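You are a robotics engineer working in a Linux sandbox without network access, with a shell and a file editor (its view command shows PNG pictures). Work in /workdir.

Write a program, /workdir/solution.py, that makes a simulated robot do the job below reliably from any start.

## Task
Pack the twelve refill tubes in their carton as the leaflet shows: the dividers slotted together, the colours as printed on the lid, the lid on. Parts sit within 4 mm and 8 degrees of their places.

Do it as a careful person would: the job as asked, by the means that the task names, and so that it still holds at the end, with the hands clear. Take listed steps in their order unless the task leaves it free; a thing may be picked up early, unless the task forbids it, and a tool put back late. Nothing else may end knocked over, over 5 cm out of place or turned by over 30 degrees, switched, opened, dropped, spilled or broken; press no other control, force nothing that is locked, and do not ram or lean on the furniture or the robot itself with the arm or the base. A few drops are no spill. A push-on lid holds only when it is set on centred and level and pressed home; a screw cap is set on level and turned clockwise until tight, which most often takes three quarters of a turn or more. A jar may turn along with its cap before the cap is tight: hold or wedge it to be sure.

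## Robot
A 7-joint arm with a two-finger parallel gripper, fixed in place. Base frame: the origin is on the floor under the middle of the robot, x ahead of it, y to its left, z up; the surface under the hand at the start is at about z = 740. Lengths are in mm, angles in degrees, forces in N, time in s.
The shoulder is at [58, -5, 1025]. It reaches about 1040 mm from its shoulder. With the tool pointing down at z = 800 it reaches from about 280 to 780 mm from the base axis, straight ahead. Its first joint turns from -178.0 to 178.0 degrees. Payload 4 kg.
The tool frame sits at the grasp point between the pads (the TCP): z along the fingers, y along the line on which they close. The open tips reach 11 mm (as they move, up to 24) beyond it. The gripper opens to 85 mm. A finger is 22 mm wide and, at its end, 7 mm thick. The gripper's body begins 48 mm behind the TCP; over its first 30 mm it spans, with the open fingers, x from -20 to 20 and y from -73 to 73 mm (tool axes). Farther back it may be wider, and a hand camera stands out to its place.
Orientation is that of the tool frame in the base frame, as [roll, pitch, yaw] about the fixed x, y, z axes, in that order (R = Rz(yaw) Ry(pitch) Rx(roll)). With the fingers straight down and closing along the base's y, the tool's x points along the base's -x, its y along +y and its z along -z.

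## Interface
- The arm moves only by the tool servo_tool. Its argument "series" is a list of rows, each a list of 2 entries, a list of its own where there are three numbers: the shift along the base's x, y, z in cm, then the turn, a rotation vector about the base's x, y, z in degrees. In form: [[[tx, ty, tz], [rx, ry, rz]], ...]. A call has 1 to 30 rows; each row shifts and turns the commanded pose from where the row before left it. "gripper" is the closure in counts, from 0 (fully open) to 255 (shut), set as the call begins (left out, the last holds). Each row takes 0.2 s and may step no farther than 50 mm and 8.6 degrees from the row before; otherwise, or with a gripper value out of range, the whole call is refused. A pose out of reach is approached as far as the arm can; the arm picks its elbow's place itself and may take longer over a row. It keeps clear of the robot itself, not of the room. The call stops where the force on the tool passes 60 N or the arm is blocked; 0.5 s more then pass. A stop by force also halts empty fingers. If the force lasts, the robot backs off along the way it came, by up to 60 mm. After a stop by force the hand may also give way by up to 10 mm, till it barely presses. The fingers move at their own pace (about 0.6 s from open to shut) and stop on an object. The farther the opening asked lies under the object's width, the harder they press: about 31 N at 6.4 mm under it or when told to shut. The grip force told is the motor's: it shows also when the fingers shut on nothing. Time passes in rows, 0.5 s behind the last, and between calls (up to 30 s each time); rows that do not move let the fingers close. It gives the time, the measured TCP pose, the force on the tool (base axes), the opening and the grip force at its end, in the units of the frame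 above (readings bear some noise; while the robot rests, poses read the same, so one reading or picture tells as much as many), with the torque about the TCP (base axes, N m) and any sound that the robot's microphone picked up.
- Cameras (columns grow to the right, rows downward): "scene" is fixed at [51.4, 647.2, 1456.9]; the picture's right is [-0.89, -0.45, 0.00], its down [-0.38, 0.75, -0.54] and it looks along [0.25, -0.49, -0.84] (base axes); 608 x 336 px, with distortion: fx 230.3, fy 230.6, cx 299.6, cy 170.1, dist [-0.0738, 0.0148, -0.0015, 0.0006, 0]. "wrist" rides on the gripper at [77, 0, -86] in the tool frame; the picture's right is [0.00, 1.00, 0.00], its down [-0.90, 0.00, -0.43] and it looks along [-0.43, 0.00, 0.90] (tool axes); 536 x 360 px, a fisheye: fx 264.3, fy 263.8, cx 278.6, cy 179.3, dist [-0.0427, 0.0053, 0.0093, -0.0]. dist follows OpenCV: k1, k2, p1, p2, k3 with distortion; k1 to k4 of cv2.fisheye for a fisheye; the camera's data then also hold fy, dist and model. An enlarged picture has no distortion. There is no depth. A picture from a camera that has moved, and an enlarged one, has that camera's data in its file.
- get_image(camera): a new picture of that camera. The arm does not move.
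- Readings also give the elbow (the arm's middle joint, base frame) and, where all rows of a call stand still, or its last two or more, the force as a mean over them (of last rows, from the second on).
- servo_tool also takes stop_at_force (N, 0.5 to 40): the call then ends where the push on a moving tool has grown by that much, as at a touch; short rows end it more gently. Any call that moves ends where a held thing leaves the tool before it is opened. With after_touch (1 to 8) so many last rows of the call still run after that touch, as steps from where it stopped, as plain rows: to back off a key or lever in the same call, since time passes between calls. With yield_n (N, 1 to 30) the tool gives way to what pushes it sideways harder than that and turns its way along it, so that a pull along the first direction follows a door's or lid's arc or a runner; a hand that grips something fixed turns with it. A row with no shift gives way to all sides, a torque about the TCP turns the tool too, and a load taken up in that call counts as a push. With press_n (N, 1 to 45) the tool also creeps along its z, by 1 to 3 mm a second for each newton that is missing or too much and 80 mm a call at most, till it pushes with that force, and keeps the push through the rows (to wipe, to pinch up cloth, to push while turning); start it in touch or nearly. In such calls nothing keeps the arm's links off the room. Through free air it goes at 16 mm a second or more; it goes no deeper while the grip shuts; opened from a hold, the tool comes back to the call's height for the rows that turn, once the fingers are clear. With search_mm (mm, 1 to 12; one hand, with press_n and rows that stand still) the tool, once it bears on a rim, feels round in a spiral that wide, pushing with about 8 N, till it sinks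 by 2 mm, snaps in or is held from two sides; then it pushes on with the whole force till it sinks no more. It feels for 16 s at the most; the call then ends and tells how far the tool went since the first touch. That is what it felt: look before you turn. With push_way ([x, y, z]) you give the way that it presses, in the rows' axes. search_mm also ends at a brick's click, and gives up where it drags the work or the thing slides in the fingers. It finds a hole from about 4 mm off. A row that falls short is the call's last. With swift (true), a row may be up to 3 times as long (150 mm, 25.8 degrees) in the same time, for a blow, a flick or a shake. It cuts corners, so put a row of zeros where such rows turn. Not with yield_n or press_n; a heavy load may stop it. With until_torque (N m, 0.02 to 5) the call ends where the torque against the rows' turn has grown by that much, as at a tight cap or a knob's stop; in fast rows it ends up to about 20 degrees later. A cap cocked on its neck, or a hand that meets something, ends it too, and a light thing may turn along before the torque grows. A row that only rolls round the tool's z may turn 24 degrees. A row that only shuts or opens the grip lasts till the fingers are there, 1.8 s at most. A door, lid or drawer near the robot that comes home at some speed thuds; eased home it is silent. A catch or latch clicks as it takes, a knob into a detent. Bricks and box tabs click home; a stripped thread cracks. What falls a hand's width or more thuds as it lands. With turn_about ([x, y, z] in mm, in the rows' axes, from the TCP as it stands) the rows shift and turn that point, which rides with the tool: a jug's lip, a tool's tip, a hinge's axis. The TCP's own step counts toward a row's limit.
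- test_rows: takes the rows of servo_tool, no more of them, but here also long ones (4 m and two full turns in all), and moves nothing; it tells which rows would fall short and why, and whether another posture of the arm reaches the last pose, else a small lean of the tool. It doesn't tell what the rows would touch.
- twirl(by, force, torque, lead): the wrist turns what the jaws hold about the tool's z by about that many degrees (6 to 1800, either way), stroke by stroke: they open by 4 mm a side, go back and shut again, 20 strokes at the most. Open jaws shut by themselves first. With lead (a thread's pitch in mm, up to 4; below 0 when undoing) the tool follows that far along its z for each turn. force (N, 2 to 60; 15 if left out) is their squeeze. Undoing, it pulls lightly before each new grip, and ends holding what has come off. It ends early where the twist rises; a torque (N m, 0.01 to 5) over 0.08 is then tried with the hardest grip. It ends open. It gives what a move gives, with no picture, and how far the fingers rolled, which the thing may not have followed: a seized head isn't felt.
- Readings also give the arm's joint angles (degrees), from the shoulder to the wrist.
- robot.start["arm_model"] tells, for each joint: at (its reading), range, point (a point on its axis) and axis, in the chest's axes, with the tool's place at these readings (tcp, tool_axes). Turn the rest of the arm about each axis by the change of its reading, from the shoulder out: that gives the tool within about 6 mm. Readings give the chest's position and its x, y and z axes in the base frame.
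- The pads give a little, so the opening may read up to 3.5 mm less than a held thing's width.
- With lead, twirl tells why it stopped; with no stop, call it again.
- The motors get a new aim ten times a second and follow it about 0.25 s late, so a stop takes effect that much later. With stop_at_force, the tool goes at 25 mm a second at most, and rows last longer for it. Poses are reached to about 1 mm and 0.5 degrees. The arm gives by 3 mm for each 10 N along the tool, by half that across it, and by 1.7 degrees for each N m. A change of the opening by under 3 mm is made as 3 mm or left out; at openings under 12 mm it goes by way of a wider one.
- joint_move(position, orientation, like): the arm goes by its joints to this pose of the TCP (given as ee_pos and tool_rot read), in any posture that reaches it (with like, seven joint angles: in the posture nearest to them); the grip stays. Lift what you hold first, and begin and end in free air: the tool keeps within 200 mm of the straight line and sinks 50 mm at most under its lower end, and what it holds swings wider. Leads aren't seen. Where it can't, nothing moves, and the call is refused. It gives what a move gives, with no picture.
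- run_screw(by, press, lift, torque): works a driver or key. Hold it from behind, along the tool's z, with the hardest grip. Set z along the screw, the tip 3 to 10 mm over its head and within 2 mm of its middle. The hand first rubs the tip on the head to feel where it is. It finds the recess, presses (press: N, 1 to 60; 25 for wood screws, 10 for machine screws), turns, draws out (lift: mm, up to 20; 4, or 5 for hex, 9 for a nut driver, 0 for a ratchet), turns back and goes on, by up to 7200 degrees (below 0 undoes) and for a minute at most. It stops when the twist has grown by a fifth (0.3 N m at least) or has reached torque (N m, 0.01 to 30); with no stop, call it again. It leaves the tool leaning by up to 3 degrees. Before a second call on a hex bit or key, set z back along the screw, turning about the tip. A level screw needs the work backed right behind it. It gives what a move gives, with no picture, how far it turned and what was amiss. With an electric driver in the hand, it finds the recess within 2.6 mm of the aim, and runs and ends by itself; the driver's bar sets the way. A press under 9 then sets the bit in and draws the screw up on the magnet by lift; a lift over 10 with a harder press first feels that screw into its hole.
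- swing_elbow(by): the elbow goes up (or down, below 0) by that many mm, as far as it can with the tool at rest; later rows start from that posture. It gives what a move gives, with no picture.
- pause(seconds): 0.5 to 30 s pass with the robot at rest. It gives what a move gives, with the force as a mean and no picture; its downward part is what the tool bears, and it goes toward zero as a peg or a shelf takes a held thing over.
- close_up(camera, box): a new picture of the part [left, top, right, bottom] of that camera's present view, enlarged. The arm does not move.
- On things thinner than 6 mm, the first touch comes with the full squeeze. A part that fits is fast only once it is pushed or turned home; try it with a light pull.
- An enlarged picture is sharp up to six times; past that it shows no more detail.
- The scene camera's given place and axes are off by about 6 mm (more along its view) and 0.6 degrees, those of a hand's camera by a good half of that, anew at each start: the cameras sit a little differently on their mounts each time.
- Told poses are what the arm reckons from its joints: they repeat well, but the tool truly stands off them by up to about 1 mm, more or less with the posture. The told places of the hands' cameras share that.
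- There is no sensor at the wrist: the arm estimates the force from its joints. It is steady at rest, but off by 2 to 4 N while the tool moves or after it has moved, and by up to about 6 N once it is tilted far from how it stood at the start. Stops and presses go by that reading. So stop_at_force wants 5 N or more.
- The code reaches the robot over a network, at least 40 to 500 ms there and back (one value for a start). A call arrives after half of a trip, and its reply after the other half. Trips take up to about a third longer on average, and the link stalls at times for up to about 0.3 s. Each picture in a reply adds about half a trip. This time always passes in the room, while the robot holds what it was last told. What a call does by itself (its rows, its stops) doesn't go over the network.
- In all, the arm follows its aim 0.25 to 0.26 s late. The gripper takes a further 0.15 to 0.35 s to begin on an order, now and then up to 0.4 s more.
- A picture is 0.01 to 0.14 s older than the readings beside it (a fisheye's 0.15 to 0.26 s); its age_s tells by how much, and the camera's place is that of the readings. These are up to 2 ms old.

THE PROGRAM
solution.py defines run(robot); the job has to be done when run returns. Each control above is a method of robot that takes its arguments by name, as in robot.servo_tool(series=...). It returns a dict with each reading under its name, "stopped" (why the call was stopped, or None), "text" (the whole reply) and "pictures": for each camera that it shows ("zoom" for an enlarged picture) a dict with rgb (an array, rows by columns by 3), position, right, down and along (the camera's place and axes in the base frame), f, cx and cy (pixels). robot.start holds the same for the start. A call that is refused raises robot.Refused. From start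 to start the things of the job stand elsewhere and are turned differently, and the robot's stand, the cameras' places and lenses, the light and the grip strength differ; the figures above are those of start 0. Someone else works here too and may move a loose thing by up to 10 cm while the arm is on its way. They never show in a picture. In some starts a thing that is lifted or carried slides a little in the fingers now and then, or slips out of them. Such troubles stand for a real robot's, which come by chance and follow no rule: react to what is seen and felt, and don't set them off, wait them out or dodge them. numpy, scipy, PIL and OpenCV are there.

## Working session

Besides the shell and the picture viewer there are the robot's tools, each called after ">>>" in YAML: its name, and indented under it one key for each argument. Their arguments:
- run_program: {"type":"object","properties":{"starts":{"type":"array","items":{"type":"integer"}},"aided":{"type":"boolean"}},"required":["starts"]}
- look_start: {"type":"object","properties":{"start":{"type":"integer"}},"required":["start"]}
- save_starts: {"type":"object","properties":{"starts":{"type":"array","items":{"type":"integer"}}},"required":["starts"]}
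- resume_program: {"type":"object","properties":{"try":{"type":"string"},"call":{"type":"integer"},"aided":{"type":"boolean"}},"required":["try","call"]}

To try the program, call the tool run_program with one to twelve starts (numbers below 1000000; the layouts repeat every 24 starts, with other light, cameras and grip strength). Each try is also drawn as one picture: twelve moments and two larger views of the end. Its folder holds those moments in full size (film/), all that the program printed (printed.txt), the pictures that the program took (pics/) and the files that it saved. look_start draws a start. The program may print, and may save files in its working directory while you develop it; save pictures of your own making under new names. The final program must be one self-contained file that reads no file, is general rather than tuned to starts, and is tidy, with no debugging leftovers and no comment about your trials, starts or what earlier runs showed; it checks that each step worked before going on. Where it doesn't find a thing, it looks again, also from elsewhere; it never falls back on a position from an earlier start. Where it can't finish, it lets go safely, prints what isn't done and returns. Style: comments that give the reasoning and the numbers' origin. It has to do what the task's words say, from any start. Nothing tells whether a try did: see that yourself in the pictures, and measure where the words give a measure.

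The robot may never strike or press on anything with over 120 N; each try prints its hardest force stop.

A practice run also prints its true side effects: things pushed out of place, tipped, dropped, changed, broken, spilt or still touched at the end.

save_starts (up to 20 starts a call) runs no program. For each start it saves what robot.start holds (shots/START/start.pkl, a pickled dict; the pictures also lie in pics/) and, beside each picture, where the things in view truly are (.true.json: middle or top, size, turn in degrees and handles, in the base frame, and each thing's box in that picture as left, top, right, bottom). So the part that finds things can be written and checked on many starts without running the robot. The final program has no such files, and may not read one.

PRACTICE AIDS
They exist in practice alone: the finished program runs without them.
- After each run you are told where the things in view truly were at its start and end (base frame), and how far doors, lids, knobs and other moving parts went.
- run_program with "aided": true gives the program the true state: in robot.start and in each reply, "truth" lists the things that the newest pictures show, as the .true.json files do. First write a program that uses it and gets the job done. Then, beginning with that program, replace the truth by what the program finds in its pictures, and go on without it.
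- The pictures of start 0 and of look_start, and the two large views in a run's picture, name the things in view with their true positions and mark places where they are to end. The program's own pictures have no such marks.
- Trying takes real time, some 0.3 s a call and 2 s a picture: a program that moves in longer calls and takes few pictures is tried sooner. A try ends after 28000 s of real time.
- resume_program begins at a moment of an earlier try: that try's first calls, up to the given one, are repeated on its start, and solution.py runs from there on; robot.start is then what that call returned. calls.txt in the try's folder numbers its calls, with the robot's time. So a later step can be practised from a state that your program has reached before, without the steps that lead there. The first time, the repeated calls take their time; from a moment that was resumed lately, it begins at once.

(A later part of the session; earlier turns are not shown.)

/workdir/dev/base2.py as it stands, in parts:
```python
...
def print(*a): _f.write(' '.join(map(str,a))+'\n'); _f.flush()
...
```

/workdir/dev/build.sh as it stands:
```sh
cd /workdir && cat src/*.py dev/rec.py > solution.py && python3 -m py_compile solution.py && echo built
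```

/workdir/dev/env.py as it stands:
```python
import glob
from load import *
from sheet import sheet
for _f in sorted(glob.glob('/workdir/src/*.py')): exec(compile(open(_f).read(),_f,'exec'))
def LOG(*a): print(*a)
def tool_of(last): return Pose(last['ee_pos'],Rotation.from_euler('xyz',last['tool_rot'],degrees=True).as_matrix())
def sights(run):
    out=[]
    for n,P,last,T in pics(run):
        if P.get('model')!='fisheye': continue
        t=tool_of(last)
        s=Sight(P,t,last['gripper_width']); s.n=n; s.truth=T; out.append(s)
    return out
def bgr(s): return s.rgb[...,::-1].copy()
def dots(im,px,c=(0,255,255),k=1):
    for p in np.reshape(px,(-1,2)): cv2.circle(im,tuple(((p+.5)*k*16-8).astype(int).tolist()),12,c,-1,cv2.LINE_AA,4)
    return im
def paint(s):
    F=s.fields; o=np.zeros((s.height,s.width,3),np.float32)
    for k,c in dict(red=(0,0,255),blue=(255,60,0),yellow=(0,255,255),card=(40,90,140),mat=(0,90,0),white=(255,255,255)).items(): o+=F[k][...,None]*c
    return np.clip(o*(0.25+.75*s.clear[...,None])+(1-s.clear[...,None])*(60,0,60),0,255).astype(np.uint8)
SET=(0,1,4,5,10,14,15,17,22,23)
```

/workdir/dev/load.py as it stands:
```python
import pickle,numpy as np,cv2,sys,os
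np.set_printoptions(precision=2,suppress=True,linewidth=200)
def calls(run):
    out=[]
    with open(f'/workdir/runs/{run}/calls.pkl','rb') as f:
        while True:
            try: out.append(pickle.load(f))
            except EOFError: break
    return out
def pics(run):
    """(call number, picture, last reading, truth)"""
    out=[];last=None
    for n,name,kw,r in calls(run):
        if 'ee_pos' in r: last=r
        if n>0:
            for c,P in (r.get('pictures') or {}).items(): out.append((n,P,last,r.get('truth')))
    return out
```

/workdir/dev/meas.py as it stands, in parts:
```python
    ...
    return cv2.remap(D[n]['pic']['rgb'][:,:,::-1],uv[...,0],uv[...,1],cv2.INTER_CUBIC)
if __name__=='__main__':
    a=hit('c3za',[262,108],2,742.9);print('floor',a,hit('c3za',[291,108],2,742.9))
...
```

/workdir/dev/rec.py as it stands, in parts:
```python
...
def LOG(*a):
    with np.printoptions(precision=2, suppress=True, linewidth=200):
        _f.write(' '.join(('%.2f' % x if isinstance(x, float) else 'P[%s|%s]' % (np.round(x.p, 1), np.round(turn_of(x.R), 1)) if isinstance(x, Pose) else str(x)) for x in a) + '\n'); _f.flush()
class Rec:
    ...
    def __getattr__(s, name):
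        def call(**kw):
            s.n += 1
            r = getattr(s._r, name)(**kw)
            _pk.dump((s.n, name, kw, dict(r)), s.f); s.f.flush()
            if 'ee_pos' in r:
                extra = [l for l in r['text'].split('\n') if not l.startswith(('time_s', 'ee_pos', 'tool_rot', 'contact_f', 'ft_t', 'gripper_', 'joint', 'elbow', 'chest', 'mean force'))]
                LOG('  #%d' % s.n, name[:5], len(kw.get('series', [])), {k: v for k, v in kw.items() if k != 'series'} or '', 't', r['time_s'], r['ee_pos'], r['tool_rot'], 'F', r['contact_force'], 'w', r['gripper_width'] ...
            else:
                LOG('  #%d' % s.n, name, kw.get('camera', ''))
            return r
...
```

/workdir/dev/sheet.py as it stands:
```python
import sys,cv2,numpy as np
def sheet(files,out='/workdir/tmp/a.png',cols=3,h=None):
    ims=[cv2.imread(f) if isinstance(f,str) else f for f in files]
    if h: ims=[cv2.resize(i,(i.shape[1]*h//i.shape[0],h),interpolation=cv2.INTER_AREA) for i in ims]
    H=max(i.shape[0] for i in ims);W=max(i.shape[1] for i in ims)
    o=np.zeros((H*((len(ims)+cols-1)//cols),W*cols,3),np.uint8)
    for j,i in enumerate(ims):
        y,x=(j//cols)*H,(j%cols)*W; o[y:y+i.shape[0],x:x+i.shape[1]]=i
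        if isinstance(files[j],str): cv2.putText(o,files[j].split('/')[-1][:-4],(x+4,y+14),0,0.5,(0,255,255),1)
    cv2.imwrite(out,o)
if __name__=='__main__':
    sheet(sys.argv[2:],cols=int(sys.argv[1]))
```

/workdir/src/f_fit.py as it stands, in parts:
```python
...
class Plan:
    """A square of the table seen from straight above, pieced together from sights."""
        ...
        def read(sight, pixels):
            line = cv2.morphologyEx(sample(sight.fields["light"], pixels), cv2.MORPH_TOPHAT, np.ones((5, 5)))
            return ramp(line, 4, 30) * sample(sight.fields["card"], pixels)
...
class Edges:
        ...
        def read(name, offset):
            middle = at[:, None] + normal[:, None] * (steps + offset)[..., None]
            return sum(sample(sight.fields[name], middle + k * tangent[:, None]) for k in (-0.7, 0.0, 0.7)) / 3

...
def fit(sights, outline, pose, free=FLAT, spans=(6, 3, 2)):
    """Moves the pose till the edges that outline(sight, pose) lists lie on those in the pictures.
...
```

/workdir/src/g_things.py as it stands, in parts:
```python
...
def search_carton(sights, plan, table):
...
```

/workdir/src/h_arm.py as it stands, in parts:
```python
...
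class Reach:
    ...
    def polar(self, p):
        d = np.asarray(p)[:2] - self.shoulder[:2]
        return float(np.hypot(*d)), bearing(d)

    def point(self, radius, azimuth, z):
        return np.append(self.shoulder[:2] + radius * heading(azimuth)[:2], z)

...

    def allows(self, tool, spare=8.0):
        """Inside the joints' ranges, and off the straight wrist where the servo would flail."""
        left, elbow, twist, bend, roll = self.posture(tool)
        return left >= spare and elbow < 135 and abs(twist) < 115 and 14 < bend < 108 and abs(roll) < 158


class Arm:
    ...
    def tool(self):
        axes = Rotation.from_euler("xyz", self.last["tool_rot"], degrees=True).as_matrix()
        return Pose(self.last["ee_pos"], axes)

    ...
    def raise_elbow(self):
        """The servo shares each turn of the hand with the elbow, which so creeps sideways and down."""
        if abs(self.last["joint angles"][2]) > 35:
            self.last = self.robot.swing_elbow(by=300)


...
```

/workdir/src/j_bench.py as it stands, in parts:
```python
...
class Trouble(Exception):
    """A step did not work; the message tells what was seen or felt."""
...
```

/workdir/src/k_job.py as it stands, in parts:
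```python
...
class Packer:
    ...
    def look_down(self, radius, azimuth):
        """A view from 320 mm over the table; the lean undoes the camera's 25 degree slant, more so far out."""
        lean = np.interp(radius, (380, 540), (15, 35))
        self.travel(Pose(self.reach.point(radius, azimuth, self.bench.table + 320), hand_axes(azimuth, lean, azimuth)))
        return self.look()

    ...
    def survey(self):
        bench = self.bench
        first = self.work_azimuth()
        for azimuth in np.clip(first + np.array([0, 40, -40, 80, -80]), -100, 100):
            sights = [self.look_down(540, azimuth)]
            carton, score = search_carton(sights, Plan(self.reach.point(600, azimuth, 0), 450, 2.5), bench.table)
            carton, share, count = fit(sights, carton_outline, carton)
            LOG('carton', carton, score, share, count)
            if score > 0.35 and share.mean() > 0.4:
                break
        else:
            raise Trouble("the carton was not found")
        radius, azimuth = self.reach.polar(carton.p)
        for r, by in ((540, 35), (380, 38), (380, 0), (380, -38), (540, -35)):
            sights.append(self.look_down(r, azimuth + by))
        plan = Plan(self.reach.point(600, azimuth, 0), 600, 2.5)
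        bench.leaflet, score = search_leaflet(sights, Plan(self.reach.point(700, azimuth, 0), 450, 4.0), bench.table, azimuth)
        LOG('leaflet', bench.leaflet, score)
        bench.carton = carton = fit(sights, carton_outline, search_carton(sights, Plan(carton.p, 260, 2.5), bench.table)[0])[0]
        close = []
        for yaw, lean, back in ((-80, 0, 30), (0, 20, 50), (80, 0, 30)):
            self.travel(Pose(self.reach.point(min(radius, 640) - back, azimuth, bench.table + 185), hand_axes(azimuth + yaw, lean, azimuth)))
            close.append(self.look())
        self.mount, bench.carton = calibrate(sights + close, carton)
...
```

>>> run_program:
  starts: [18,5]

```text
start 18: the program ran to its end; ended at 46 s after 15 calls; force stops 0; side effects: none; picture: runs/011_start18/film.png
truly, at the start (base frame, mm): tube carton middle [469.0, 325.0, 775.0], turned 129.0 degrees; short divider middle [11.0, 567.0, 770.0], turned 64.0 degrees; short divider middle [40.0, 553.0, 770.0], turned 64.0 degrees; short divider middle [68.0, 539.0, 770.0], turned 64.0 degrees; short divider middle [97.0, 525.0, 770.0], turned 64.0 degrees; short divider middle [126.0, 511.0, 770.0], turned 64.0 degrees; long divider middle [226.0, 541.0, 770.0], turned -53.0 degrees; red refill tube middle [573.0, 122.0, 770.0], turned -100.0 degrees; blue refill tube middle [609.0, 422.0, 770.0], turned -118.0 degrees; yellow refill tube middle [690.0, 273.0, 770.0], turned -16.0 degrees; yellow refill tube middle [434.0, 134.0, 770.0], turned 134.0 degrees; red refill tube middle [644.0, 366.0, 770.0], turned 82.0 degrees; blue refill tube middle [326.0, 301.0, 770.0], turned -45.0 degrees; blue refill tube middle [624.0, -8.0, 770.0], turned 168.0 degrees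; red refill tube middle [685.0, 113.0, 770.0], turned 78.0 degrees; yellow refill tube middle [755.0, 243.0, 770.0], turned -153.0 degrees
truly, at the end (base frame, mm): tube carton middle [469.0, 325.0, 775.0], turned 129.0 degrees; short divider middle [11.0, 567.0, 770.0], turned 64.0 degrees; short divider middle [40.0, 553.0, 770.0], turned 64.0 degrees; short divider middle [68.0, 539.0, 770.0], turned 64.0 degrees; short divider middle [97.0, 525.0, 770.0], turned 64.0 degrees; short divider middle [126.0, 511.0, 770.0], turned 64.0 degrees; long divider middle [226.0, 541.0, 770.0], turned -53.0 degrees; red refill tube middle [573.0, 122.0, 770.0], turned -100.0 degrees; blue refill tube middle [609.0, 422.0, 770.0], turned -118.0 degrees; yellow refill tube middle [690.0, 273.0, 770.0], turned -16.0 degrees; yellow refill tube middle [434.0, 134.0, 770.0], turned 134.0 degrees; red refill tube middle [644.0, 366.0, 770.0], turned 82.0 degrees; blue refill tube middle [326.0, 301.0, 770.0], turned -45.0 degrees; blue refill tube middle [624.0, -8.0, 770.0], turned 168.0 degrees; red refill tube middle [685.0, 113.0, 770.0], turned 78.0 degrees; yellow refill tube middle [755.0, 243.0, 770.0], turned -153.0 degrees
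Not done: the carton was not found

start 5: the program ran to its end; ended at 44 s after 15 calls; force stops 0; side effects: none; picture: runs/011_start5/film.png
truly, at the start (base frame, mm): tube carton middle [578.0, 160.0, 775.0], turned -83.0 degrees; short divider middle [397.0, 539.0, 770.0], turned -10.0 degrees; short divider middle [391.0, 507.0, 770.0], turned -10.0 degrees; short divider middle [385.0, 476.0, 770.0], turned -10.0 degrees; short divider middle [379.0, 445.0, 770.0], turned -10.0 degrees; short divider middle [373.0, 413.0, 770.0], turned -10.0 degrees; long divider middle [496.0, 469.0, 770.0], turned -81.0 degrees; red refill tube middle [327.0, -106.0, 770.0], turned -176.0 degrees; blue refill tube middle [513.0, -247.0, 770.0], turned 4.0 degrees; yellow refill tube middle [654.0, -257.0, 770.0], turned 115.0 degrees; yellow refill tube middle [330.0, -271.0, 770.0], turned -76.0 degrees; red refill tube middle [378.0, -48.0, 770.0], turned -41.0 degrees; blue refill tube middle [483.0, -86.0, 770.0], turned -100.0 degrees; blue refill tube middle [566.0, -150.0, 770.0], turned 49.0 degrees; red refill tube middle [371.0, -192.0, 770.0], turned 103.0 degrees; yellow refill tube middle [383.0, 157.0, 770.0], turned 157.0 degrees
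truly, at the end (base frame, mm): tube carton middle [578.0, 160.0, 775.0], turned -83.0 degrees; short divider middle [397.0, 539.0, 770.0], turned -10.0 degrees; short divider middle [391.0, 507.0, 770.0], turned -10.0 degrees; short divider middle [385.0, 476.0, 770.0], turned -10.0 degrees; short divider middle [379.0, 445.0, 770.0], turned -10.0 degrees; short divider middle [373.0, 413.0, 770.0], turned -10.0 degrees; long divider middle [496.0, 469.0, 770.0], turned -81.0 degrees; red refill tube middle [327.0, -106.0, 770.0], turned -176.0 degrees; blue refill tube middle [513.0, -247.0, 770.0], turned 4.0 degrees; yellow refill tube middle [654.0, -257.0, 770.0], turned 115.0 degrees; yellow refill tube middle [330.0, -271.0, 770.0], turned -76.0 degrees; red refill tube middle [378.0, -48.0, 770.0], turned -41.0 degrees; blue refill tube middle [483.0, -86.0, 770.0], turned -100.0 degrees; blue refill tube middle [566.0, -150.0, 770.0], turned 49.0 degrees; red refill tube middle [371.0, -192.0, 770.0], turned 103.0 degrees; yellow refill tube middle [383.0, 157.0, 770.0], turned 157.0 degrees
Not done: the carton was not found
```

```bash
cd /workdir; cut -c1-220 runs/011_start18/log.txt; python3 dev/sheet.py 3 runs/011_start18/pics/*wrist.png
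```

```text
  #1 servo 29  t 6.50 [569.8, 178.4, 1059.3] [-179.9, -35.4, 19.3] F [1.1, -0.5, -0.8] w 85.10 0.20 q [54, 11, 43, 105, -20, 32, 18] 
  #2 swing 0 {'by': 300} t 7.70 [569.8, 178.4, 1059.0] [180.0, -35.4, 19.4] F [1.1, -0.5, -0.8] w 85.10 0.00 q [54, 11, 43, 105, -19, 32, 18] out of reach, approached as far as the arm can: row 1
  #3 get_image wrist
carton P[[466.8 322.7 740. ]|[  0.    0.  128.9]] 0.22 [1. 1. 1. 0.] [29 18 24  0]
  #4 servo 12  t 13.10 [335.2, 465.0, 1059.7] [179.8, -34.5, 59.5] F [1.3, 0.8, -0.2] w 85.10 0.20 q [81, 10, 26, 103, -11, 32, 10] 
  #5 get_image wrist
carton P[[467.4 322.9 740. ]|[  0.    0.  128.9]] 0.20 [1. 1. 0. 1.] [30 15  0 24]
  #6 servo 21  t 20.20 [565.7, -191.2, 1060.2] [-179.6, -35.0, -20.9] F [0.6, -1.5, -1.3] w 85.10 0.00 q [23, 13, 55, 104, -27, 35, 25] 
  #7 swing 0 {'by': 300} t 22.00 [565.7, -191.0, 1060.4] [-179.7, -35.0, -20.8] F [0.5, -0.9, -2.0] w 85.10 0.00 q [11, 11, 39, 104, -18, 33, 16] out of reach, approached as far as the arm can: row 1
  #8 get_image wrist
carton P[[ 821.2 -443.   740. ]|[  0.    0.  134.7]] 0.07 [0.82 0.   0.83 0.42] [33  0 15 10]
  #9 servo 30  t 31.00 [-27.4, 533.0, 1060.1] [179.8, -35.0, 99.3] F [1.1, -0.1, 0.4] w 85.10 0.10 q [87, 10, -14, 102, 6, 31, -5] 
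  #10 servo 1  t 32.00 [-27.0, 533.1, 1060.3] [179.9, -35.1, 99.2] F [1.2, -0.3, 0.5] w 85.10 0.00 q [87, 10, -14, 102, 6, 31, -5] 
  #11 get_image wrist
carton P[[159.5 502.7 740. ]|[  0.    0.  154.3]] 0.07 [0.19 0.   0.   0.88] [ 3  0  0 21]
  #12 servo 30  t 41.20 [549.4, -227.9, 1059.8] [180.0, -35.1, -24.9] F [0.3, -0.7, -0.7] w 85.10 0.10 q [4, 10, 35, 104, -15, 32, 14] 
  #13 servo 10  t 44.10 [323.9, -470.3, 1059.6] [-179.7, -35.2, -60.7] F [0.7, -1.2, 0.4] w 85.10 0.00 q [-20, 12, 49, 105, -23, 33, 21] 
  #14 swing 0 {'by': 300} t 45.20 [324.2, -470.2, 1059.7] [-179.7, -35.2, -60.7] F [0.6, -1.2, 0.3] w 85.10 0.00 q [-20, 12, 49, 105, -23, 33, 21] out of reach, approached as far as the arm can: row 1
  #15 get_image wrist
carton P[[  97.3 -683.5  740. ]|[ 0.  0. 47.]] 0.03 [0.12 0.   0.75 0.88] [ 5  0 18 15]
PRINT Not done: the carton was not found
real 69.08 cpu 8.48
```

View /workdir/tmp/a.png

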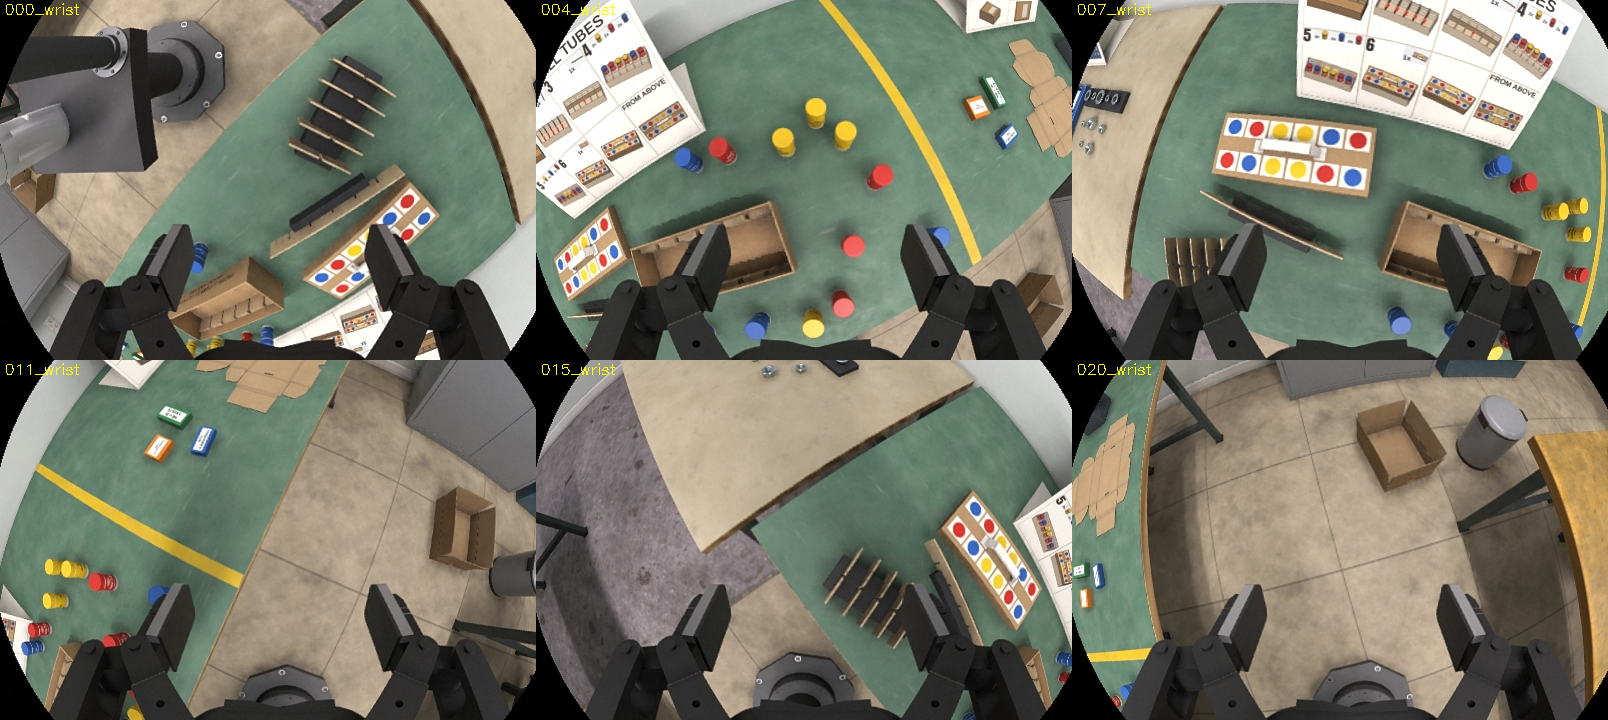

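```bash
cd /workdir && python3 - <<'E'
p='/workdir/src/k_job.py'; s=open(p).read()
a=s.index("        for azimuth in np.clip(first"); b=s.index("        plan = Plan(self.reach.point(600, azimuth, 0), 600, 2.5)")
s=s[:a]+'''        sights = []
        for azimuth in np.clip(first + np.array([0, 40, -40, 80, -80]), -100, 100):
            sights.append(self.look_down(400, azimuth))
            carton, score = search_carton(sights, Plan(self.reach.point(600, azimuth, 0), 500, 2.5), bench.table)
            carton, share, count = fit(sights, carton_outline, carton)
            LOG('carton', carton, score, share, count)
            if score > 0.3 and share.mean() > 0.4:
                break
        else:
            raise Trouble("the carton was not found")
        radius, azimuth = self.reach.polar(carton.p)
        for r, by in ((400, 0), (400, 38), (540, 35), (540, 0), (540, -35), (400, -38)):
            spot = self.reach.point(r, azimuth + by, 0)
            if all(np.linalg.norm((sight.tool.p - spot)[:2]) > 90 for sight in sights):
                sights.append(self.look_down(r, azimuth + by))
'''+s[b:]
s=s.replace("lean = np.interp(radius, (380, 540), (15, 35))","lean = np.interp(radius, (400, 540), (17, 35))")
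open(p,'w').write(s)
p='/workdir/src/h_arm.py'; s=open(p).read()
s=s.replace('''        if abs(self.last["joint angles"][2]) > 35:
''','''        if self.last["elbow"][2] < self.reach.elbow_height(self.tool) - 30:
''')
s=s.replace('''    def allows(self''','''    def elbow_height(self, tool):
        wrist = tool.p - self.hand * tool.R[:, 2] - self.shoulder
        a, b, span = self.upper, self.fore, np.linalg.norm(wrist)
        lift = np.arccos(np.clip((a * a + span ** 2 - b * b) / (2 * a * span), -1, 1))
        return self.shoulder[2] + a * np.sin(np.arcsin(wrist[2] / span) + lift)

    def allows(self''')
open(p,'w').write(s)
p='/workdir/dev/rec.py'; s=open(p).read()
a=s.index("                LOG('  #%d' % s.n, name[:5]"); b=s.index("            else:")
s=s[:a]+'''                LOG('  #%d' % s.n, name[:5], len(kw.get('series', [])), ' '.join('%s=%s' % (k[:4], v) for k, v in kw.items() if k != 'series'), 't%.0f' % r['time_s'], *r['ee_pos'], '|', *[int(x) for x in r['tool_rot']], 'F', *[int(x) for x in r['contact_force']], 'w', r['gripper_width'], 'g%d' % r['gripper_force'], 'q', *[int(q) for q in r['joint angles']], ' | '.join(e[:110] for e in extra))
'''+s[b:]
s=s.replace("'%.2f' % x if","'%.2f' % x if isinstance(x, float) and abs(x) < 1 else '%.1f' % x if")
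open(p,'w').write(s)
E
sh dev/build.sh
```

```text
built
```

>>> run_program:
  starts: [18,5]

```text
start 18: the program ran to its end; ended at 637 s after 287 calls; force stops 0; side effects: none; picture: runs/012_start18/film.png
truly, at the start (base frame, mm): tube carton middle [469.0, 325.0, 775.0], turned 129.0 degrees; short divider middle [11.0, 567.0, 770.0], turned 64.0 degrees; short divider middle [40.0, 553.0, 770.0], turned 64.0 degrees; short divider middle [68.0, 539.0, 770.0], turned 64.0 degrees; short divider middle [97.0, 525.0, 770.0], turned 64.0 degrees; short divider middle [126.0, 511.0, 770.0], turned 64.0 degrees; long divider middle [226.0, 541.0, 770.0], turned -53.0 degrees; red refill tube middle [573.0, 122.0, 770.0], turned -100.0 degrees; blue refill tube middle [609.0, 422.0, 770.0], turned -118.0 degrees; yellow refill tube middle [690.0, 273.0, 770.0], turned -16.0 degrees; yellow refill tube middle [434.0, 134.0, 770.0], turned 134.0 degrees; red refill tube middle [644.0, 366.0, 770.0], turned 82.0 degrees; blue refill tube middle [326.0, 301.0, 770.0], turned -45.0 degrees; blue refill tube middle [624.0, -8.0, 770.0], turned 168.0 degrees; red refill tube middle [685.0, 113.0, 770.0], turned 78.0 degrees; yellow refill tube middle [755.0, 243.0, 770.0], turned -153.0 degrees
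truly, at the end (base frame, mm): tube carton middle [471.0, 322.0, 775.0], turned 128.0 degrees; short divider middle [41.0, 553.0, 770.0], turned 64.0 degrees; red refill tube middle [746.0, 86.0, 770.0], turned 82.0 degrees; tube carton lid middle [471.0, 321.0, 812.0], turned 128.0 degrees; leaflet middle [591.0, 647.0, 873.0], turned -44.0 degrees; long divider holder middle [226.0, 541.0, 752.0], turned -53.0 degrees

start 5: the program crashed; ended at 361 s after 172 calls; force stops 0; side effects: none; picture: runs/012_start5/film.png
truly, at the start (base frame, mm): tube carton middle [578.0, 160.0, 775.0], turned -83.0 degrees; short divider middle [397.0, 539.0, 770.0], turned -10.0 degrees; short divider middle [391.0, 507.0, 770.0], turned -10.0 degrees; short divider middle [385.0, 476.0, 770.0], turned -10.0 degrees; short divider middle [379.0, 445.0, 770.0], turned -10.0 degrees; short divider middle [373.0, 413.0, 770.0], turned -10.0 degrees; long divider middle [496.0, 469.0, 770.0], turned -81.0 degrees; red refill tube middle [327.0, -106.0, 770.0], turned -176.0 degrees; blue refill tube middle [513.0, -247.0, 770.0], turned 4.0 degrees; yellow refill tube middle [654.0, -257.0, 770.0], turned 115.0 degrees; yellow refill tube middle [330.0, -271.0, 770.0], turned -76.0 degrees; red refill tube middle [378.0, -48.0, 770.0], turned -41.0 degrees; blue refill tube middle [483.0, -86.0, 770.0], turned -100.0 degrees; blue refill tube middle [566.0, -150.0, 770.0], turned 49.0 degrees; red refill tube middle [371.0, -192.0, 770.0], turned 103.0 degrees; yellow refill tube middle [383.0, 157.0, 770.0], turned 157.0 degrees
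truly, at the end (base frame, mm): tube carton middle [579.0, 158.0, 775.0], turned -83.0 degrees; short divider middle [588.0, 70.0, 763.0], turned 7.0 degrees; short divider middle [584.0, 114.0, 763.0], turned 7.0 degrees; short divider middle [579.0, 158.0, 763.0], turned 7.0 degrees; short divider middle [574.0, 202.0, 763.0], turned 6.0 degrees; short divider middle [569.0, 245.0, 763.0], turned 7.0 degrees; long divider middle [579.0, 158.0, 763.0], turned -84.0 degrees; red refill tube middle [327.0, -106.0, 770.0], turned -176.0 degrees; blue refill tube middle [553.0, 222.0, 773.0], turned 45.0 degrees; yellow refill tube middle [654.0, -257.0, 770.0], turned 115.0 degrees; yellow refill tube middle [330.0, -271.0, 770.0], turned -76.0 degrees; red refill tube middle [567.0, 89.0, 773.0], turned -23.0 degrees; blue refill tube middle [570.0, 42.0, 773.0], turned -164.0 degrees; blue refill tube middle [566.0, -150.0, 770.0], turned 49.0 degrees; red refill tube middle [371.0, -192.0, 770.0], turned 103.0 degrees; yellow refill tube middle [564.0, 132.0, 773.0], turned 145.0 degrees
Traceback (most recent call last):
  File "solution.py", line 1131, in run
    try: _run(Rec(robot))
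         ~~~~^^^^^^^^^^^^
  File "solution.py", line 1099, in run
    packer.pack()
    ~~~~~~~~~~~^^
  File "solution.py", line 1088, in pack
    tube = min((t for t in bench.tubes if t.colour == colour and t.pose and not t.packed), key=lambda t: self.reach.polar(t.pose.p)[0])
ValueError: min() iterable argument is empty
```

```bash
cd /workdir; grep -v '^  #' runs/012_start18/log.txt | cut -c1-170 | sed 's/  */ /g'
```

```text
carton P[[465.9 322.8 740. ]|[ 0. 0. 129.]] 0.77 [1. 1. 1. 1.] [43 43 24 24]
leaflet P[[521.9 577.7 740. ]|[ 0. 0. -43.5]] 0.95
mount [ 0.6 -0.12 -0.34 0.39 -0.23 0.06] P[[468.4 324.8 740.5]|[ 0. 0. 128.8]] (array([0.96, 1. , 0.99, 0.97]), array([338, 342, 149, 145]))
lid P[[314.5 629.6 767.5]|[ 0. 0. 141.1]] 0.99 0.93 ['blue', 'red', 'yellow', 'yellow', 'blue', 'red', 'red', 'blue', 'yellow', 'yellow', 'red', 'blue']
rack P[[ 69.6 538.5 790.5]|[ 0. 0. 64.]] 0.76
long P[[227.1 538.5 790.5]|[ 0. 0. 126.]] 0.62
red [685.05 113.07 770.55] [1. 0. 0.78] [133 0 98]
red [572.66 121.9 770.55] [1. 0.02 0.81] [114 2 92]
red [643.86 366.44 770.55] [1. 0. 0.75] [148 0 129]
red [480.27 104.55 770.55] [1. 0.09 0.75] [64 8 68]
blue [624.71 -8.07 770.55] [0.83 0.06 0.76] [80 5 68]
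blue [608.68 421.59 770.55] [1. 0. 0.78] [150 0 126]
blue [326.36 300.86 770.55] [1. 0. 0.59] [112 0 71]
blue [396.28 215.25 770.55] [1. 0.01 0.55] [126 1 67]
yellow [690.74 272.67 770.55] [0.78 0.01 0.89] [ 93 2 131]
yellow [732.76 185.77 770.55] [0.9 0.01 0.9 ] [ 83 2 112]
yellow [755.24 242.44 770.55] [1. 0.06 0.89] [79 7 98]
yellow [434.3 135.66 770.55] [0.88 0.06 0.61] [83 5 51]
yellow [802.81 59.76 770.55] [0. 0.54 0.04] [ 0 55 3]
TAKE short divider P[[125.8 511.4 790.5]|[ 0. 0. 64.1]] 0.00 P[[0. 0. 7.4]|[180. 0. 0.]]
seen [-0.07 -0.68 0. ] -0.19 [1. 1. 1. 1.] [14 14 5 5]
PUT short divider 0.00 180 0.00
in hand [-0.18 -5.22 2.9 ] [ 0.07 -4.7 9.31] [0. 0.29 0. 0. ] [0 2 0 0]
carton [0.27 0.05 0. ] 0.03 [0.58 1. 1. 1. ] [25 22 22 24]
short 2.0
placed [-0.95 3.18 0. ] [0. 0. 0.26] [1. 1. 0. 0.6] [14 14 0 3]
TAKE short divider P[[ 96.9 525.1 790.5]|[ 0. 0. 64.1]] 0.00 P[[0. 0. 7.4]|[180. 0. 0.]]
seen [ 0.04 -0.23 0. ] 0.06 [1. 1. 1. 1.] [14 14 5 5]
PUT short divider 0.00 180 0.00
in hand [ 0.49 -4.27 1.13] [-0.01 -0.22 7.92] [0. 0.5 0. 0. ] [0 4 0 0]
carton [ 0.21 -0.86 0. ] 0.10 [0.6 1. 1. 1. ] [26 15 24 24]
short 2.2
placed [-0.27 2.77 0. ] [ 0. 0. -0.5] [1. 1. 0. 1.] [14 14 0 5]
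TAKE short divider P[[ 68.4 539.4 790.5]|[ 0. 0. 64.1]] 0.00 P[[0. 0. 7.4]|[180. 0. 0.]]
seen [-0.28 -0.26 0. ] -0.06 [1. 1. 1. 1.] [14 14 5 5]
PUT short divider 0.00 180 0.00
in hand [ 0.48 -4.66 1.08] [-0. -0.37 7.76] [0. 0.5 0. 0. ] [0 4 0 0]
carton [ 0.81 -0.02 0. ] -0.22 [0.81 1. 1. 1. ] [35 16 24 24]
short 2.1
placed [-0.51 2.68 0. ] [ 0. 0. -0.65] [1. 1. 0. 1.] [14 14 0 5]
TAKE short divider P[[ 39.6 553.4 790.5]|[ 0. 0. 64.1]] 0.01 P[[0. 0. 7.4]|[180. 0. 0.]]
seen [-0.45 -0.65 0. ] 0.04 [1. 1. 1. 1.] [14 14 5 5]
PUT short divider 0.00 180 0.00
in hand [0. 0. 0.] [0. 0. 0.] [0. 0. 0. 0.] [0 0 0 0]
carton [ 0.47 -0.63 0. ] -0.15 [0.91 1. 1. 1. ] [39 17 24 24]
short -1.1
placed [1.83 3.27 0. ] [ 0. 0. -2.16] [0.64 0.07 0. 1. ] [9 1 0 5]
TAKE short divider P[[ 10.5 567.5 790.5]|[ 0. 0. 64.2]] 0.01 P[[0. 0. 7.4]|[180. 0. 0.]]
seen [ 0.11 -0.83 0. ] -0.03 [1. 1. 1. 1.] [14 14 5 5]
PUT short divider 0.00 180 0.00
in hand [-0.09 -5.95 2.91] [ 0.06 -4.69 9.57] [0. 0.29 0. 0. ] [0 2 0 0]
carton [ 0.17 -0.24 0. ] 0.07 [0.88 1. 1. 1. ] [38 22 24 22]
short 1.9
placed [-0.54 3.15 0. ] [0. 0. 0.67] [1. 1. 0. 1.] [14 14 0 5]
TAKE long divider P[[225.7 541.2 790.5]|[ 0. 0. 127.3]] 3.8 P[[22. 0. 7.4]|[180. 0. 0.]]
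seen [-0.2 0.09 0. ] -0.12 [1. 1. 1. 1.] [40 40 5 5]
PUT long divider 0.48 180 0.00
in hand [ 0.04 -0.95 -0.16] [ 0. 0.28 -0.08] [0. 1. 0. 0.] [ 0 25 0 0]
carton [ 0.26 -0.19 0. ] 0.09 [1. 1. 0.96 0. ] [25 25 22 0]
short 2.2
placed [ 0.46 -0.57 0. ] [ 0. 0. -0.28] [1. 1. 0. 1.] [27 40 0 5]
TAKE blue tube P[[396.3 215.2 770.5]|[0. 0. 0.]] 6.8 P[[ 0. 0. 42.5]|[173.9 46.6 0. ]]
seen [-3.9 -2.79 0. ] 0.00 [0.14 0.87 0.61] [ 3 13 11]
PUT blue tube 6.1 170 12.0
in hand [ 0.09 0.08 -4.62] [-2.45 1.78 -6.08] [0.91 0.87 0.92] [10 13 11]
carton [-0.19 0.08 0. ] 0.04 [1. 1. 1. 0.] [19 12 24 0]
short -1.2
placed [-3.68 -0.18 0. ] [0. 0. 0.] [0.62 0. 0.28] [13 0 5]
TAKE red tube P[[480.3 104.6 770.5]|[0. 0. 0.]] 2.5 P[[ 0. 0. 42.5]|[179.3 15.7 0. ]]
seen [-3.72 -1.21 0. ] 0.00 [0.19 1. 0.61] [ 4 15 11]
PUT red tube 2.5 260 5.0
in hand [ 3.9 -0.3 1.6] [-1.07 6.62 -5.58] [1. 1. 0.55] [10 15 6]
carton [-0.9 -1.19 0. ] -0.73 [0.95 1. 1. 1. ] [41 26 24 24]
short -0.10
placed [-2.3 -1.76 0. ] [0. 0. 0.] [0.76 0. 0.33] [16 0 6]
TAKE yellow tube P[[434.3 135.7 770.5]|[0. 0. 0.]] 2.5 P[[ 0. 0. 42.5]|[177.3 31.3 0. ]]
seen [-4.17 -3.03 0. ] 0.00 [0.19 0.93 0.56] [ 4 14 10]
PUT yellow tube 2.5 250 5.0
in hand [2.86 1.41 0.39] [-2.54 6.16 -5.55] [1. 1. 0.42] [10 14 5]
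carton [ 0.2 -0.33 0. ] 0.05 [0.91 1. 1. 1. ] [39 25 24 24]
short -0.10
placed [-0.68 -1.77 0. ] [0. 0. 0.] [0.62 0. 0.5 ] [13 0 9]
TAKE yellow tube P[[690.7 272.7 770.5]|[0. 0. 0.]] 2.8 P[[ 0. 0. 42.5]|[177.3 31.3 0. ]]
seen [-4.21 -0.96 0. ] 0.00 [0.1 1. 0.5] [ 2 15 9]
PUT yellow tube 3.0 250 6.0
in hand [3.16 0.73 1.69] [-1.86 7.35 5.78] [1. 0.93 0.75] [10 13 9]
carton [-0.13 0.01 0. ] -0.04 [0.91 1. 1. 1. ] [39 26 24 24]
short -1.3
placed [ 0.5 -2.29 0. ] [0. 0. 0.] [0.67 0. 0.11] [14 0 2]
TAKE blue tube P[[326.4 300.9 770.5]|[0. 0. 0.]] 2.5 P[[ 0. 0. 42.5]|[163.1 76.1 0. ]]
seen [-3.21 -3.31 0. ] 0.00 [0.1 1. 0.44] [ 2 15 8]
PUT blue tube 2.5 230 5.0
in hand [-1.45 -0.88 -6.45] [ -1.48 1.16 -21.76] [1. 0.93 0.75] [11 14 9]
carton [0.12 0.05 0. ] -0.02 [1. 0.96 1. 1. ] [43 27 24 24]
short -0.30
placed [ 2.96 -2.31 0. ] [0. 0. 0.] [0.57 0. 0.61] [12 0 11]
TAKE red tube P[[572.7 121.9 770.5]|[0. 0. 0.]] 6.8 P[[ 0. 0. 42.5]|[179.3 15.7 0. ]]
seen [-3.12 -1.17 0. ] 0.00 [0.14 0.93 0.67] [ 3 14 12]
PUT red tube 6.8 350 13.0
in hand [1.96 1.18 0.18] [-0.99 5.94 2.35] [0.82 0.87 0.73] [ 9 13 8]
carton [-1.02 0.49 0. ] -0.05 [1. 1. 0. 1.] [14 11 0 24]
short -0.20
placed [ 2.1 -0.71 0. ] [0. 0. 0.] [0.62 0. 0.06] [13 0 1]
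TAKE red tube P[[685.1 113.1 770.5]|[0. 0. 0.]] 6.7 P[[ 0. 0. 42.5]|[179.3 15.7 0. ]]
seen [-3.24 -0.54 0. ] 0.00 [0.14 1. 0.67] [ 3 15 12]
PUT red tube 7.3 170 14.0
in hand [ 0.48 -3.24 0.46] [-2.71 -0.79 0.01] [0. 0.06 0.11] [0 1 1]
carton [ 0.72 -0.15 0. ] -0.00 [1. 1. 1. 0.] [ 7 14 24 0]
short 0.50
placed [2.87 0.8 0. ] [0. 0. 0.] [0.05 0. 0.11] [1 0 2]
TAKE blue tube P[[624.7 -8.1 770.5]|[0. 0. 0.]] 2.5 P[[ 0. 0. 42.5]|[180. 0. 0.]]
seen [-3.81 -0.53 0. ] 0.00 [0.14 0.93 0.61] [ 3 14 11]
PUT blue tube 3.0 260 6.0
in hand [-1.61 0.31 -5.4 ] [0.08 2.23 4.19] [0.92 1. 0.82] [11 16 9]
carton [-0.2 -0.42 0. ] 0.07 [0.98 1. 1. 1. ] [42 3 24 24]
short 0.80
placed [-0.68 -1.65 0. ] [0. 0. 0.] [0.71 0. 0.33] [15 0 6]
TAKE yellow tube P[[732.8 185.8 770.5]|[0. 0. 0.]] 3.1 P[[-3.8 -1.4 42.1]|[-174.9 -30.8 -15.3]]
seen [-0.21 0.16 0. ] 0.00 [1. 0. 0.44] [21 0 8]
PUT yellow tube 0.05 210 0.00
in hand [ 5.53 2.29 23.74] [-0.03 6.82 61.42] [0. 0.08 0.12] [0 1 1]
carton [0.34 0.05 0. ] 0.04 [0.89 1. 1. 0. ] [31 21 24 0]
short 1.8
placed [2.2 3.45 0. ] [0. 0. 0.] [0.43 0.6 0.33] [9 9 6]
TAKE yellow tube P[[755.2 242.4 770.5]|[0. 0. 0.]] 3.1 P[[-3.8 -1.4 42.1]|[-174.9 -30.8 -15.3]]
seen [-0.32 -0.05 0. ] 0.00 [1. 0. 0.44] [21 0 8]
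PUT yellow tube 0.08 210 0.00
in hand [11.85 3.17 28.86] [ -6.37 8.62 -34.91] [0. 0. 0.] [0 0 0]
carton [-0.18 -0.28 0. ] -0.02 [0.98 1. 1. 0. ] [41 29 24 0]
short 2.1
placed [0.41 3.03 0. ] [0. 0. 0.] [0.29 0.87 0.33] [ 6 13 6]
TAKE red tube P[[643.9 366.4 770.5]|[0. 0. 0.]] 3.1 P[[ 0. 0. 42.5]|[173.9 46.6 0. ]]
seen [ 1.04 -0.23 0. ] 0.00 [1. 0. 0.28] [21 0 5]
PUT red tube 3.0 250 6.0
in hand [-4.6 -2.5 -4.52] [-1.3 2.37 4.84] [1. 1. 0.92] [12 16 11]
carton [-0.22 0.37 0. ] 0.06 [1. 1. 1. 1.] [43 4 24 24]
short -1.4
placed [0.69 1.44 0. ] [0. 0. 0.] [0.57 0.07 0.61] [12 1 11]
TAKE blue tube P[[608.7 421.6 770.5]|[0. 0. 0.]] 7.6 P[[ 0. 0. 42.5]|[169.1 61.6 0. ]]
seen [1.32 0.6 0. ] 0.00 [1. 0. 0.28] [21 0 5]
PUT blue tube 6.6 300 13.0
in hand [-0.12 0.28 2.33] [-5.74 6.38 -9.57] [1. 0.87 0.6 ] [11 13 6]
carton [0.43 0.69 0. ] 0.16 [1. 1. 0. 0.92] [10 9 0 22]
short -0.70
placed [-2.4 0.45 0. ] [0. 0. 0.] [0.81 0. 0.22] [17 0 4]
TAKE lid P[[314.5 629.6 767.5]|[ 0. 0. 141.1]] 0.77 P[[ 0. 0. 36.4]|[180. 0. 0.]]
seen [-0.19 -0.12 0. ] -0.06 [1. 1. 1. 1. 1. 1. 1. 1. 1. 1. 1. 1.] [ 8 6 11 12 12 12 7 5 10 12 12 12]
PUT lid 0.53 180 0.00
in hand [-0.86 0.07 -0.11] [ 0.21 -0.4 -0. ] [0. 0. 1. 1. 1. 1. 0. 0. 1. 1. 1. 1.] [ 0 0 2 12 12 7 0 0 2 12 12 7]
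carton [ 0.26 -0.65 0. ] -0.48 [1. 1. 1. 0.] [34 25 24 0]
short 1.9
placed [-0.48 -0.08 0.84] [ 0.01 -0.29 -0.11] [0. 1. 1. 1. 1. 1. 0. 1. 0. 1. 1. 1.] [ 0 1 1 10 12 6 0 1 0 10 12 6]
real 979.2 cpu 51.3
```

View /workdir/runs/012_start18/film.png

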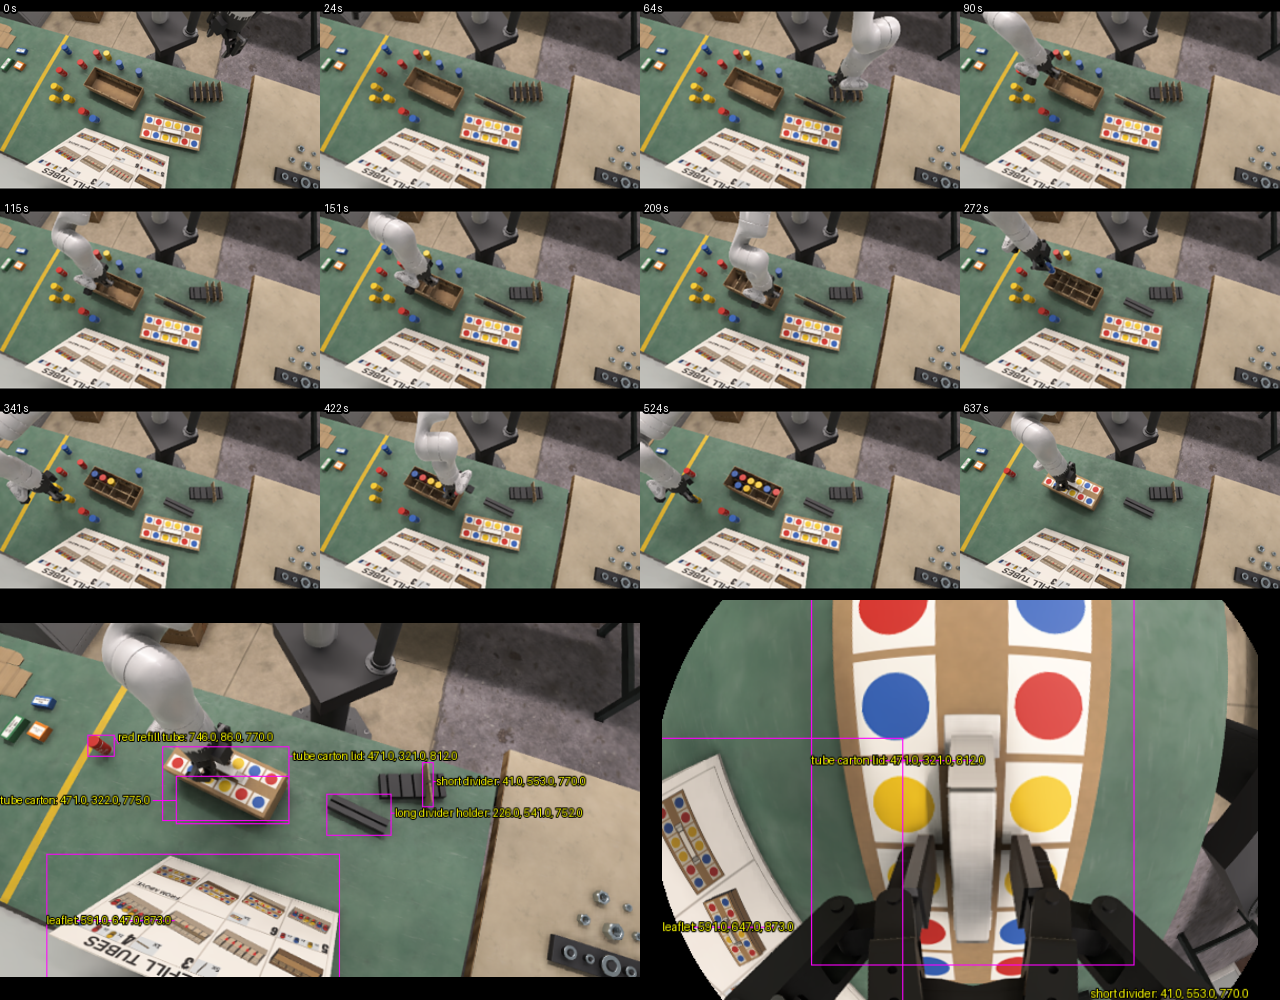

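```bash
cd /workdir; grep -n 'TAKE short' runs/012_start18/log.txt | cut -c1-20; awk '/TAKE short/{k++} k==3||k==4' runs/012_start18/log.txt | grep '^  #' | cut -c1-200 | head -32; awk '/TAKE red tube P\[\[685/{f=1} f' runs/012_start18/log.txt | grep '^  #' | head -12 | cut -c1-200
cd dev; cat > show.py <<'E'
from env import *
def S_(run):
    return {s.n:s for s in sights(run)}
def lab(s):
    im=bgr(s); cv2.putText(im,str(s.n),(4,16),0,.6,(0,255,255),2); return im
if __name__=='__main__':
    D=S_(sys.argv[1]); 
    if len(sys.argv)==2: print(list(D))
    else: sheet([lab(D[int(n)]) for n in sys.argv[2:]],cols=3 if len(sys.argv)!=6 else 2)
E
python3 show.py 012_start18
```

```text
40:TAKE short divide
61:TAKE short divide
82:TAKE short divide
103:TAKE short divid
124:TAKE short divid
  #49 servo 1 grip=203 t121 496.6 289.7 853.6 | 179 0 38 F 0 0 0 w 16.6 g0 q 37 40 6 85 -5 54 9 
  #50 servo 16  t125 68.2 539.4 863.0 | 179 0 64 F 1 -1 -1 w 16.6 g0 q 89 41 0 81 0 57 -25 
  #51 get_image wrist
  #52 servo 2  t127 68.5 539.2 863.2 | -179 0 64 F 1 0 0 w 16.6 g0 q 88 40 0 82 0 57 -24 
  #53 servo 18 stop=8.0 t132 68.4 538.6 797.9 | -179 0 63 F 0 0 0 w 16.6 g0 q 88 46 0 85 0 48 -25 
  #54 servo 1 grip=255 t133 68.4 538.7 798.2 | -179 0 63 F 0 0 0 w 2.9 g38 q 88 46 0 85 0 48 -25 
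  #55 servo 8  t136 68.4 539.4 876.7 | -179 0 63 F -1 0 0 w 2.9 g37 q 89 39 1 81 -1 59 -24 
  #56 servo 14  t140 468.7 323.0 876.1 | 180 0 38 F 0 -1 0 w 2.9 g37 q 42 37 7 85 -5 56 4 
  #57 get_image wrist
  #58 servo 2  t142 470.0 323.8 876.0 | -179 0 38 F -1 0 0 w 2.9 g37 q 42 37 7 85 -6 57 4 
  #59 servo 23 stop=8.0 t147 469.9 323.4 791.3 | 180 0 38 F 0 0 2 w 2.9 g37 q 42 45 6 89 -6 45 5 
  #60 servo 1 grip=218 t148 469.9 323.3 790.1 | 180 0 38 F 0 0 0 w 12.2 g0 q 42 45 6 89 -6 45 5 
  #61 servo 7  t151 470.0 323.2 853.6 | 179 0 38 F 0 0 0 w 12.2 g0 q 42 39 6 86 -5 54 4 
  #62 get_image wrist
  #63 servo 1 grip=203 t153 470.0 323.1 853.6 | 180 0 38 F 0 0 -1 w 16.6 g0 q 42 39 6 86 -5 54 4 
  #64 servo 16  t157 39.5 554.6 862.9 | 179 0 64 F 0 0 0 w 16.6 g0 q 93 42 1 78 -1 59 -26 
  #65 get_image wrist
  #66 servo 2  t159 38.5 552.2 863.1 | 180 0 64 F 0 0 0 w 16.6 g0 q 93 42 1 78 -1 58 -26 
  #67 servo 18 stop=8.0 t164 39.2 551.8 798.7 | 180 0 64 F 0 0 1 w 16.6 g0 q 92 47 1 82 -1 50 -26 
  #68 servo 1 grip=255 t165 39.2 551.9 798.8 | 180 0 64 F 0 0 1 w 2.9 g37 q 92 47 1 82 -1 50 -26 
  #69 servo 8  t167 39.0 552.0 854.3 | 180 0 64 F 0 0 -1 w 0.00 g34 q 92 43 1 79 0 57 -27 stopped in row 5: the held thing left the tool; the commanded pose is now the measured one
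  #70 servo 15  t170 441.9 357.7 877.2 | -179 0 39 F 0 0 0 w 0.00 g34 q 47 37 6 84 -5 57 0 
  #71 get_image wrist
  #72 servo 2  t172 443.0 357.1 877.0 | -179 0 38 F 0 0 0 w 0.00 g34 q 47 38 7 84 -5 57 0 
  #73 servo 23 stop=8.0 t178 441.8 356.8 788.7 | 179 0 38 F 1 0 0 w 0.00 g34 q 46 45 6 89 -5 45 0 
  #74 servo 1 grip=218 t179 441.9 356.9 788.8 | 179 0 38 F 0 0 0 w 12.2 g0 q 46 45 6 89 -5 46 0 
  #75 servo 7  t182 442.5 356.7 853.3 | 179 0 38 F 0 0 0 w 12.2 g0 q 47 39 6 86 -4 54 0 
  #76 get_image wrist
  #189 servo 1 grip=112 t429 383.9 394.9 851.0 | -179 0 128 F 0 0 0 w 47.7 g0 q 39 40 -18 88 14 53 66 
  #190 servo 18  t433 685.4 113.1 861.0 | -179 0 10 F 0 0 0 w 47.7 g0 q 14 53 11 56 -9 71 5 
  #191 get_image wrist
  #192 servo 2  t435 681.4 111.7 860.8 | -179 0 10 F 0 0 0 w 47.7 g0 q 14 53 11 57 -9 70 5 
  #193 servo 13 stop=8.0 t439 681.7 113.3 812.5 | 179 0 10 F 0 0 0 w 47.7 g0 q 15 56 10 59 -9 65 5 
  #194 servo 1 grip=179 t440 681.6 113.5 812.4 | 179 0 10 F 0 0 0 w 25.6 g0 q 15 56 10 59 -9 65 5 
  #195 servo 8  t443 681.5 113.1 901.5 | 179 0 10 F 0 0 0 w 25.6 g0 q 14 51 11 53 -8 76 4 
  #196 servo 11  t447 554.2 249.8 900.1 | 179 0 -52 F 0 0 0 w 25.6 g0 q 41 41 27 76 -19 66 -65 
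  #197 get_image wrist
  #198 servo 2  t449 555.5 250.0 899.6 | 179 0 -51 F 0 0 0 w 25.6 g0 q 40 42 26 75 -19 67 -64 
  #199 servo 20 stop=8.0 t454 555.4 249.8 827.9 | 179 0 -52 F 0 0 0 w 25.6 g0 q 39 46 24 80 -21 57 -62 
  #200 servo 1 grip=143 t455 555.4 249.9 827.9 | 179 0 -52 F 0 0 1 w 37.8 g0 q 39 46 24 80 -21 57 -62 
[2, 4, 6, 8, 10, 12, 14, 16, 18, 20, 23, 29, 34, 37, 43, 48, 51, 57, 62, 65, 71, 76, 79, 85, 90, 93, 99, 104, 107, 113, 118, 121, 127, 132, 135, 141, 146, 149, 155, 160, 163, 169, 174, 177, 183, 188, 191, 197, 202, 205, 211, 216, 219, 225, 230, 233, 239, 244, 247, 253, 258, 261, 267, 272, 274, 280, 287]
```

```bash
cd /workdir/dev; python3 show.py 012_start18 51 57 62 113 118 121 127 191 258
```

```text
(no output)
```

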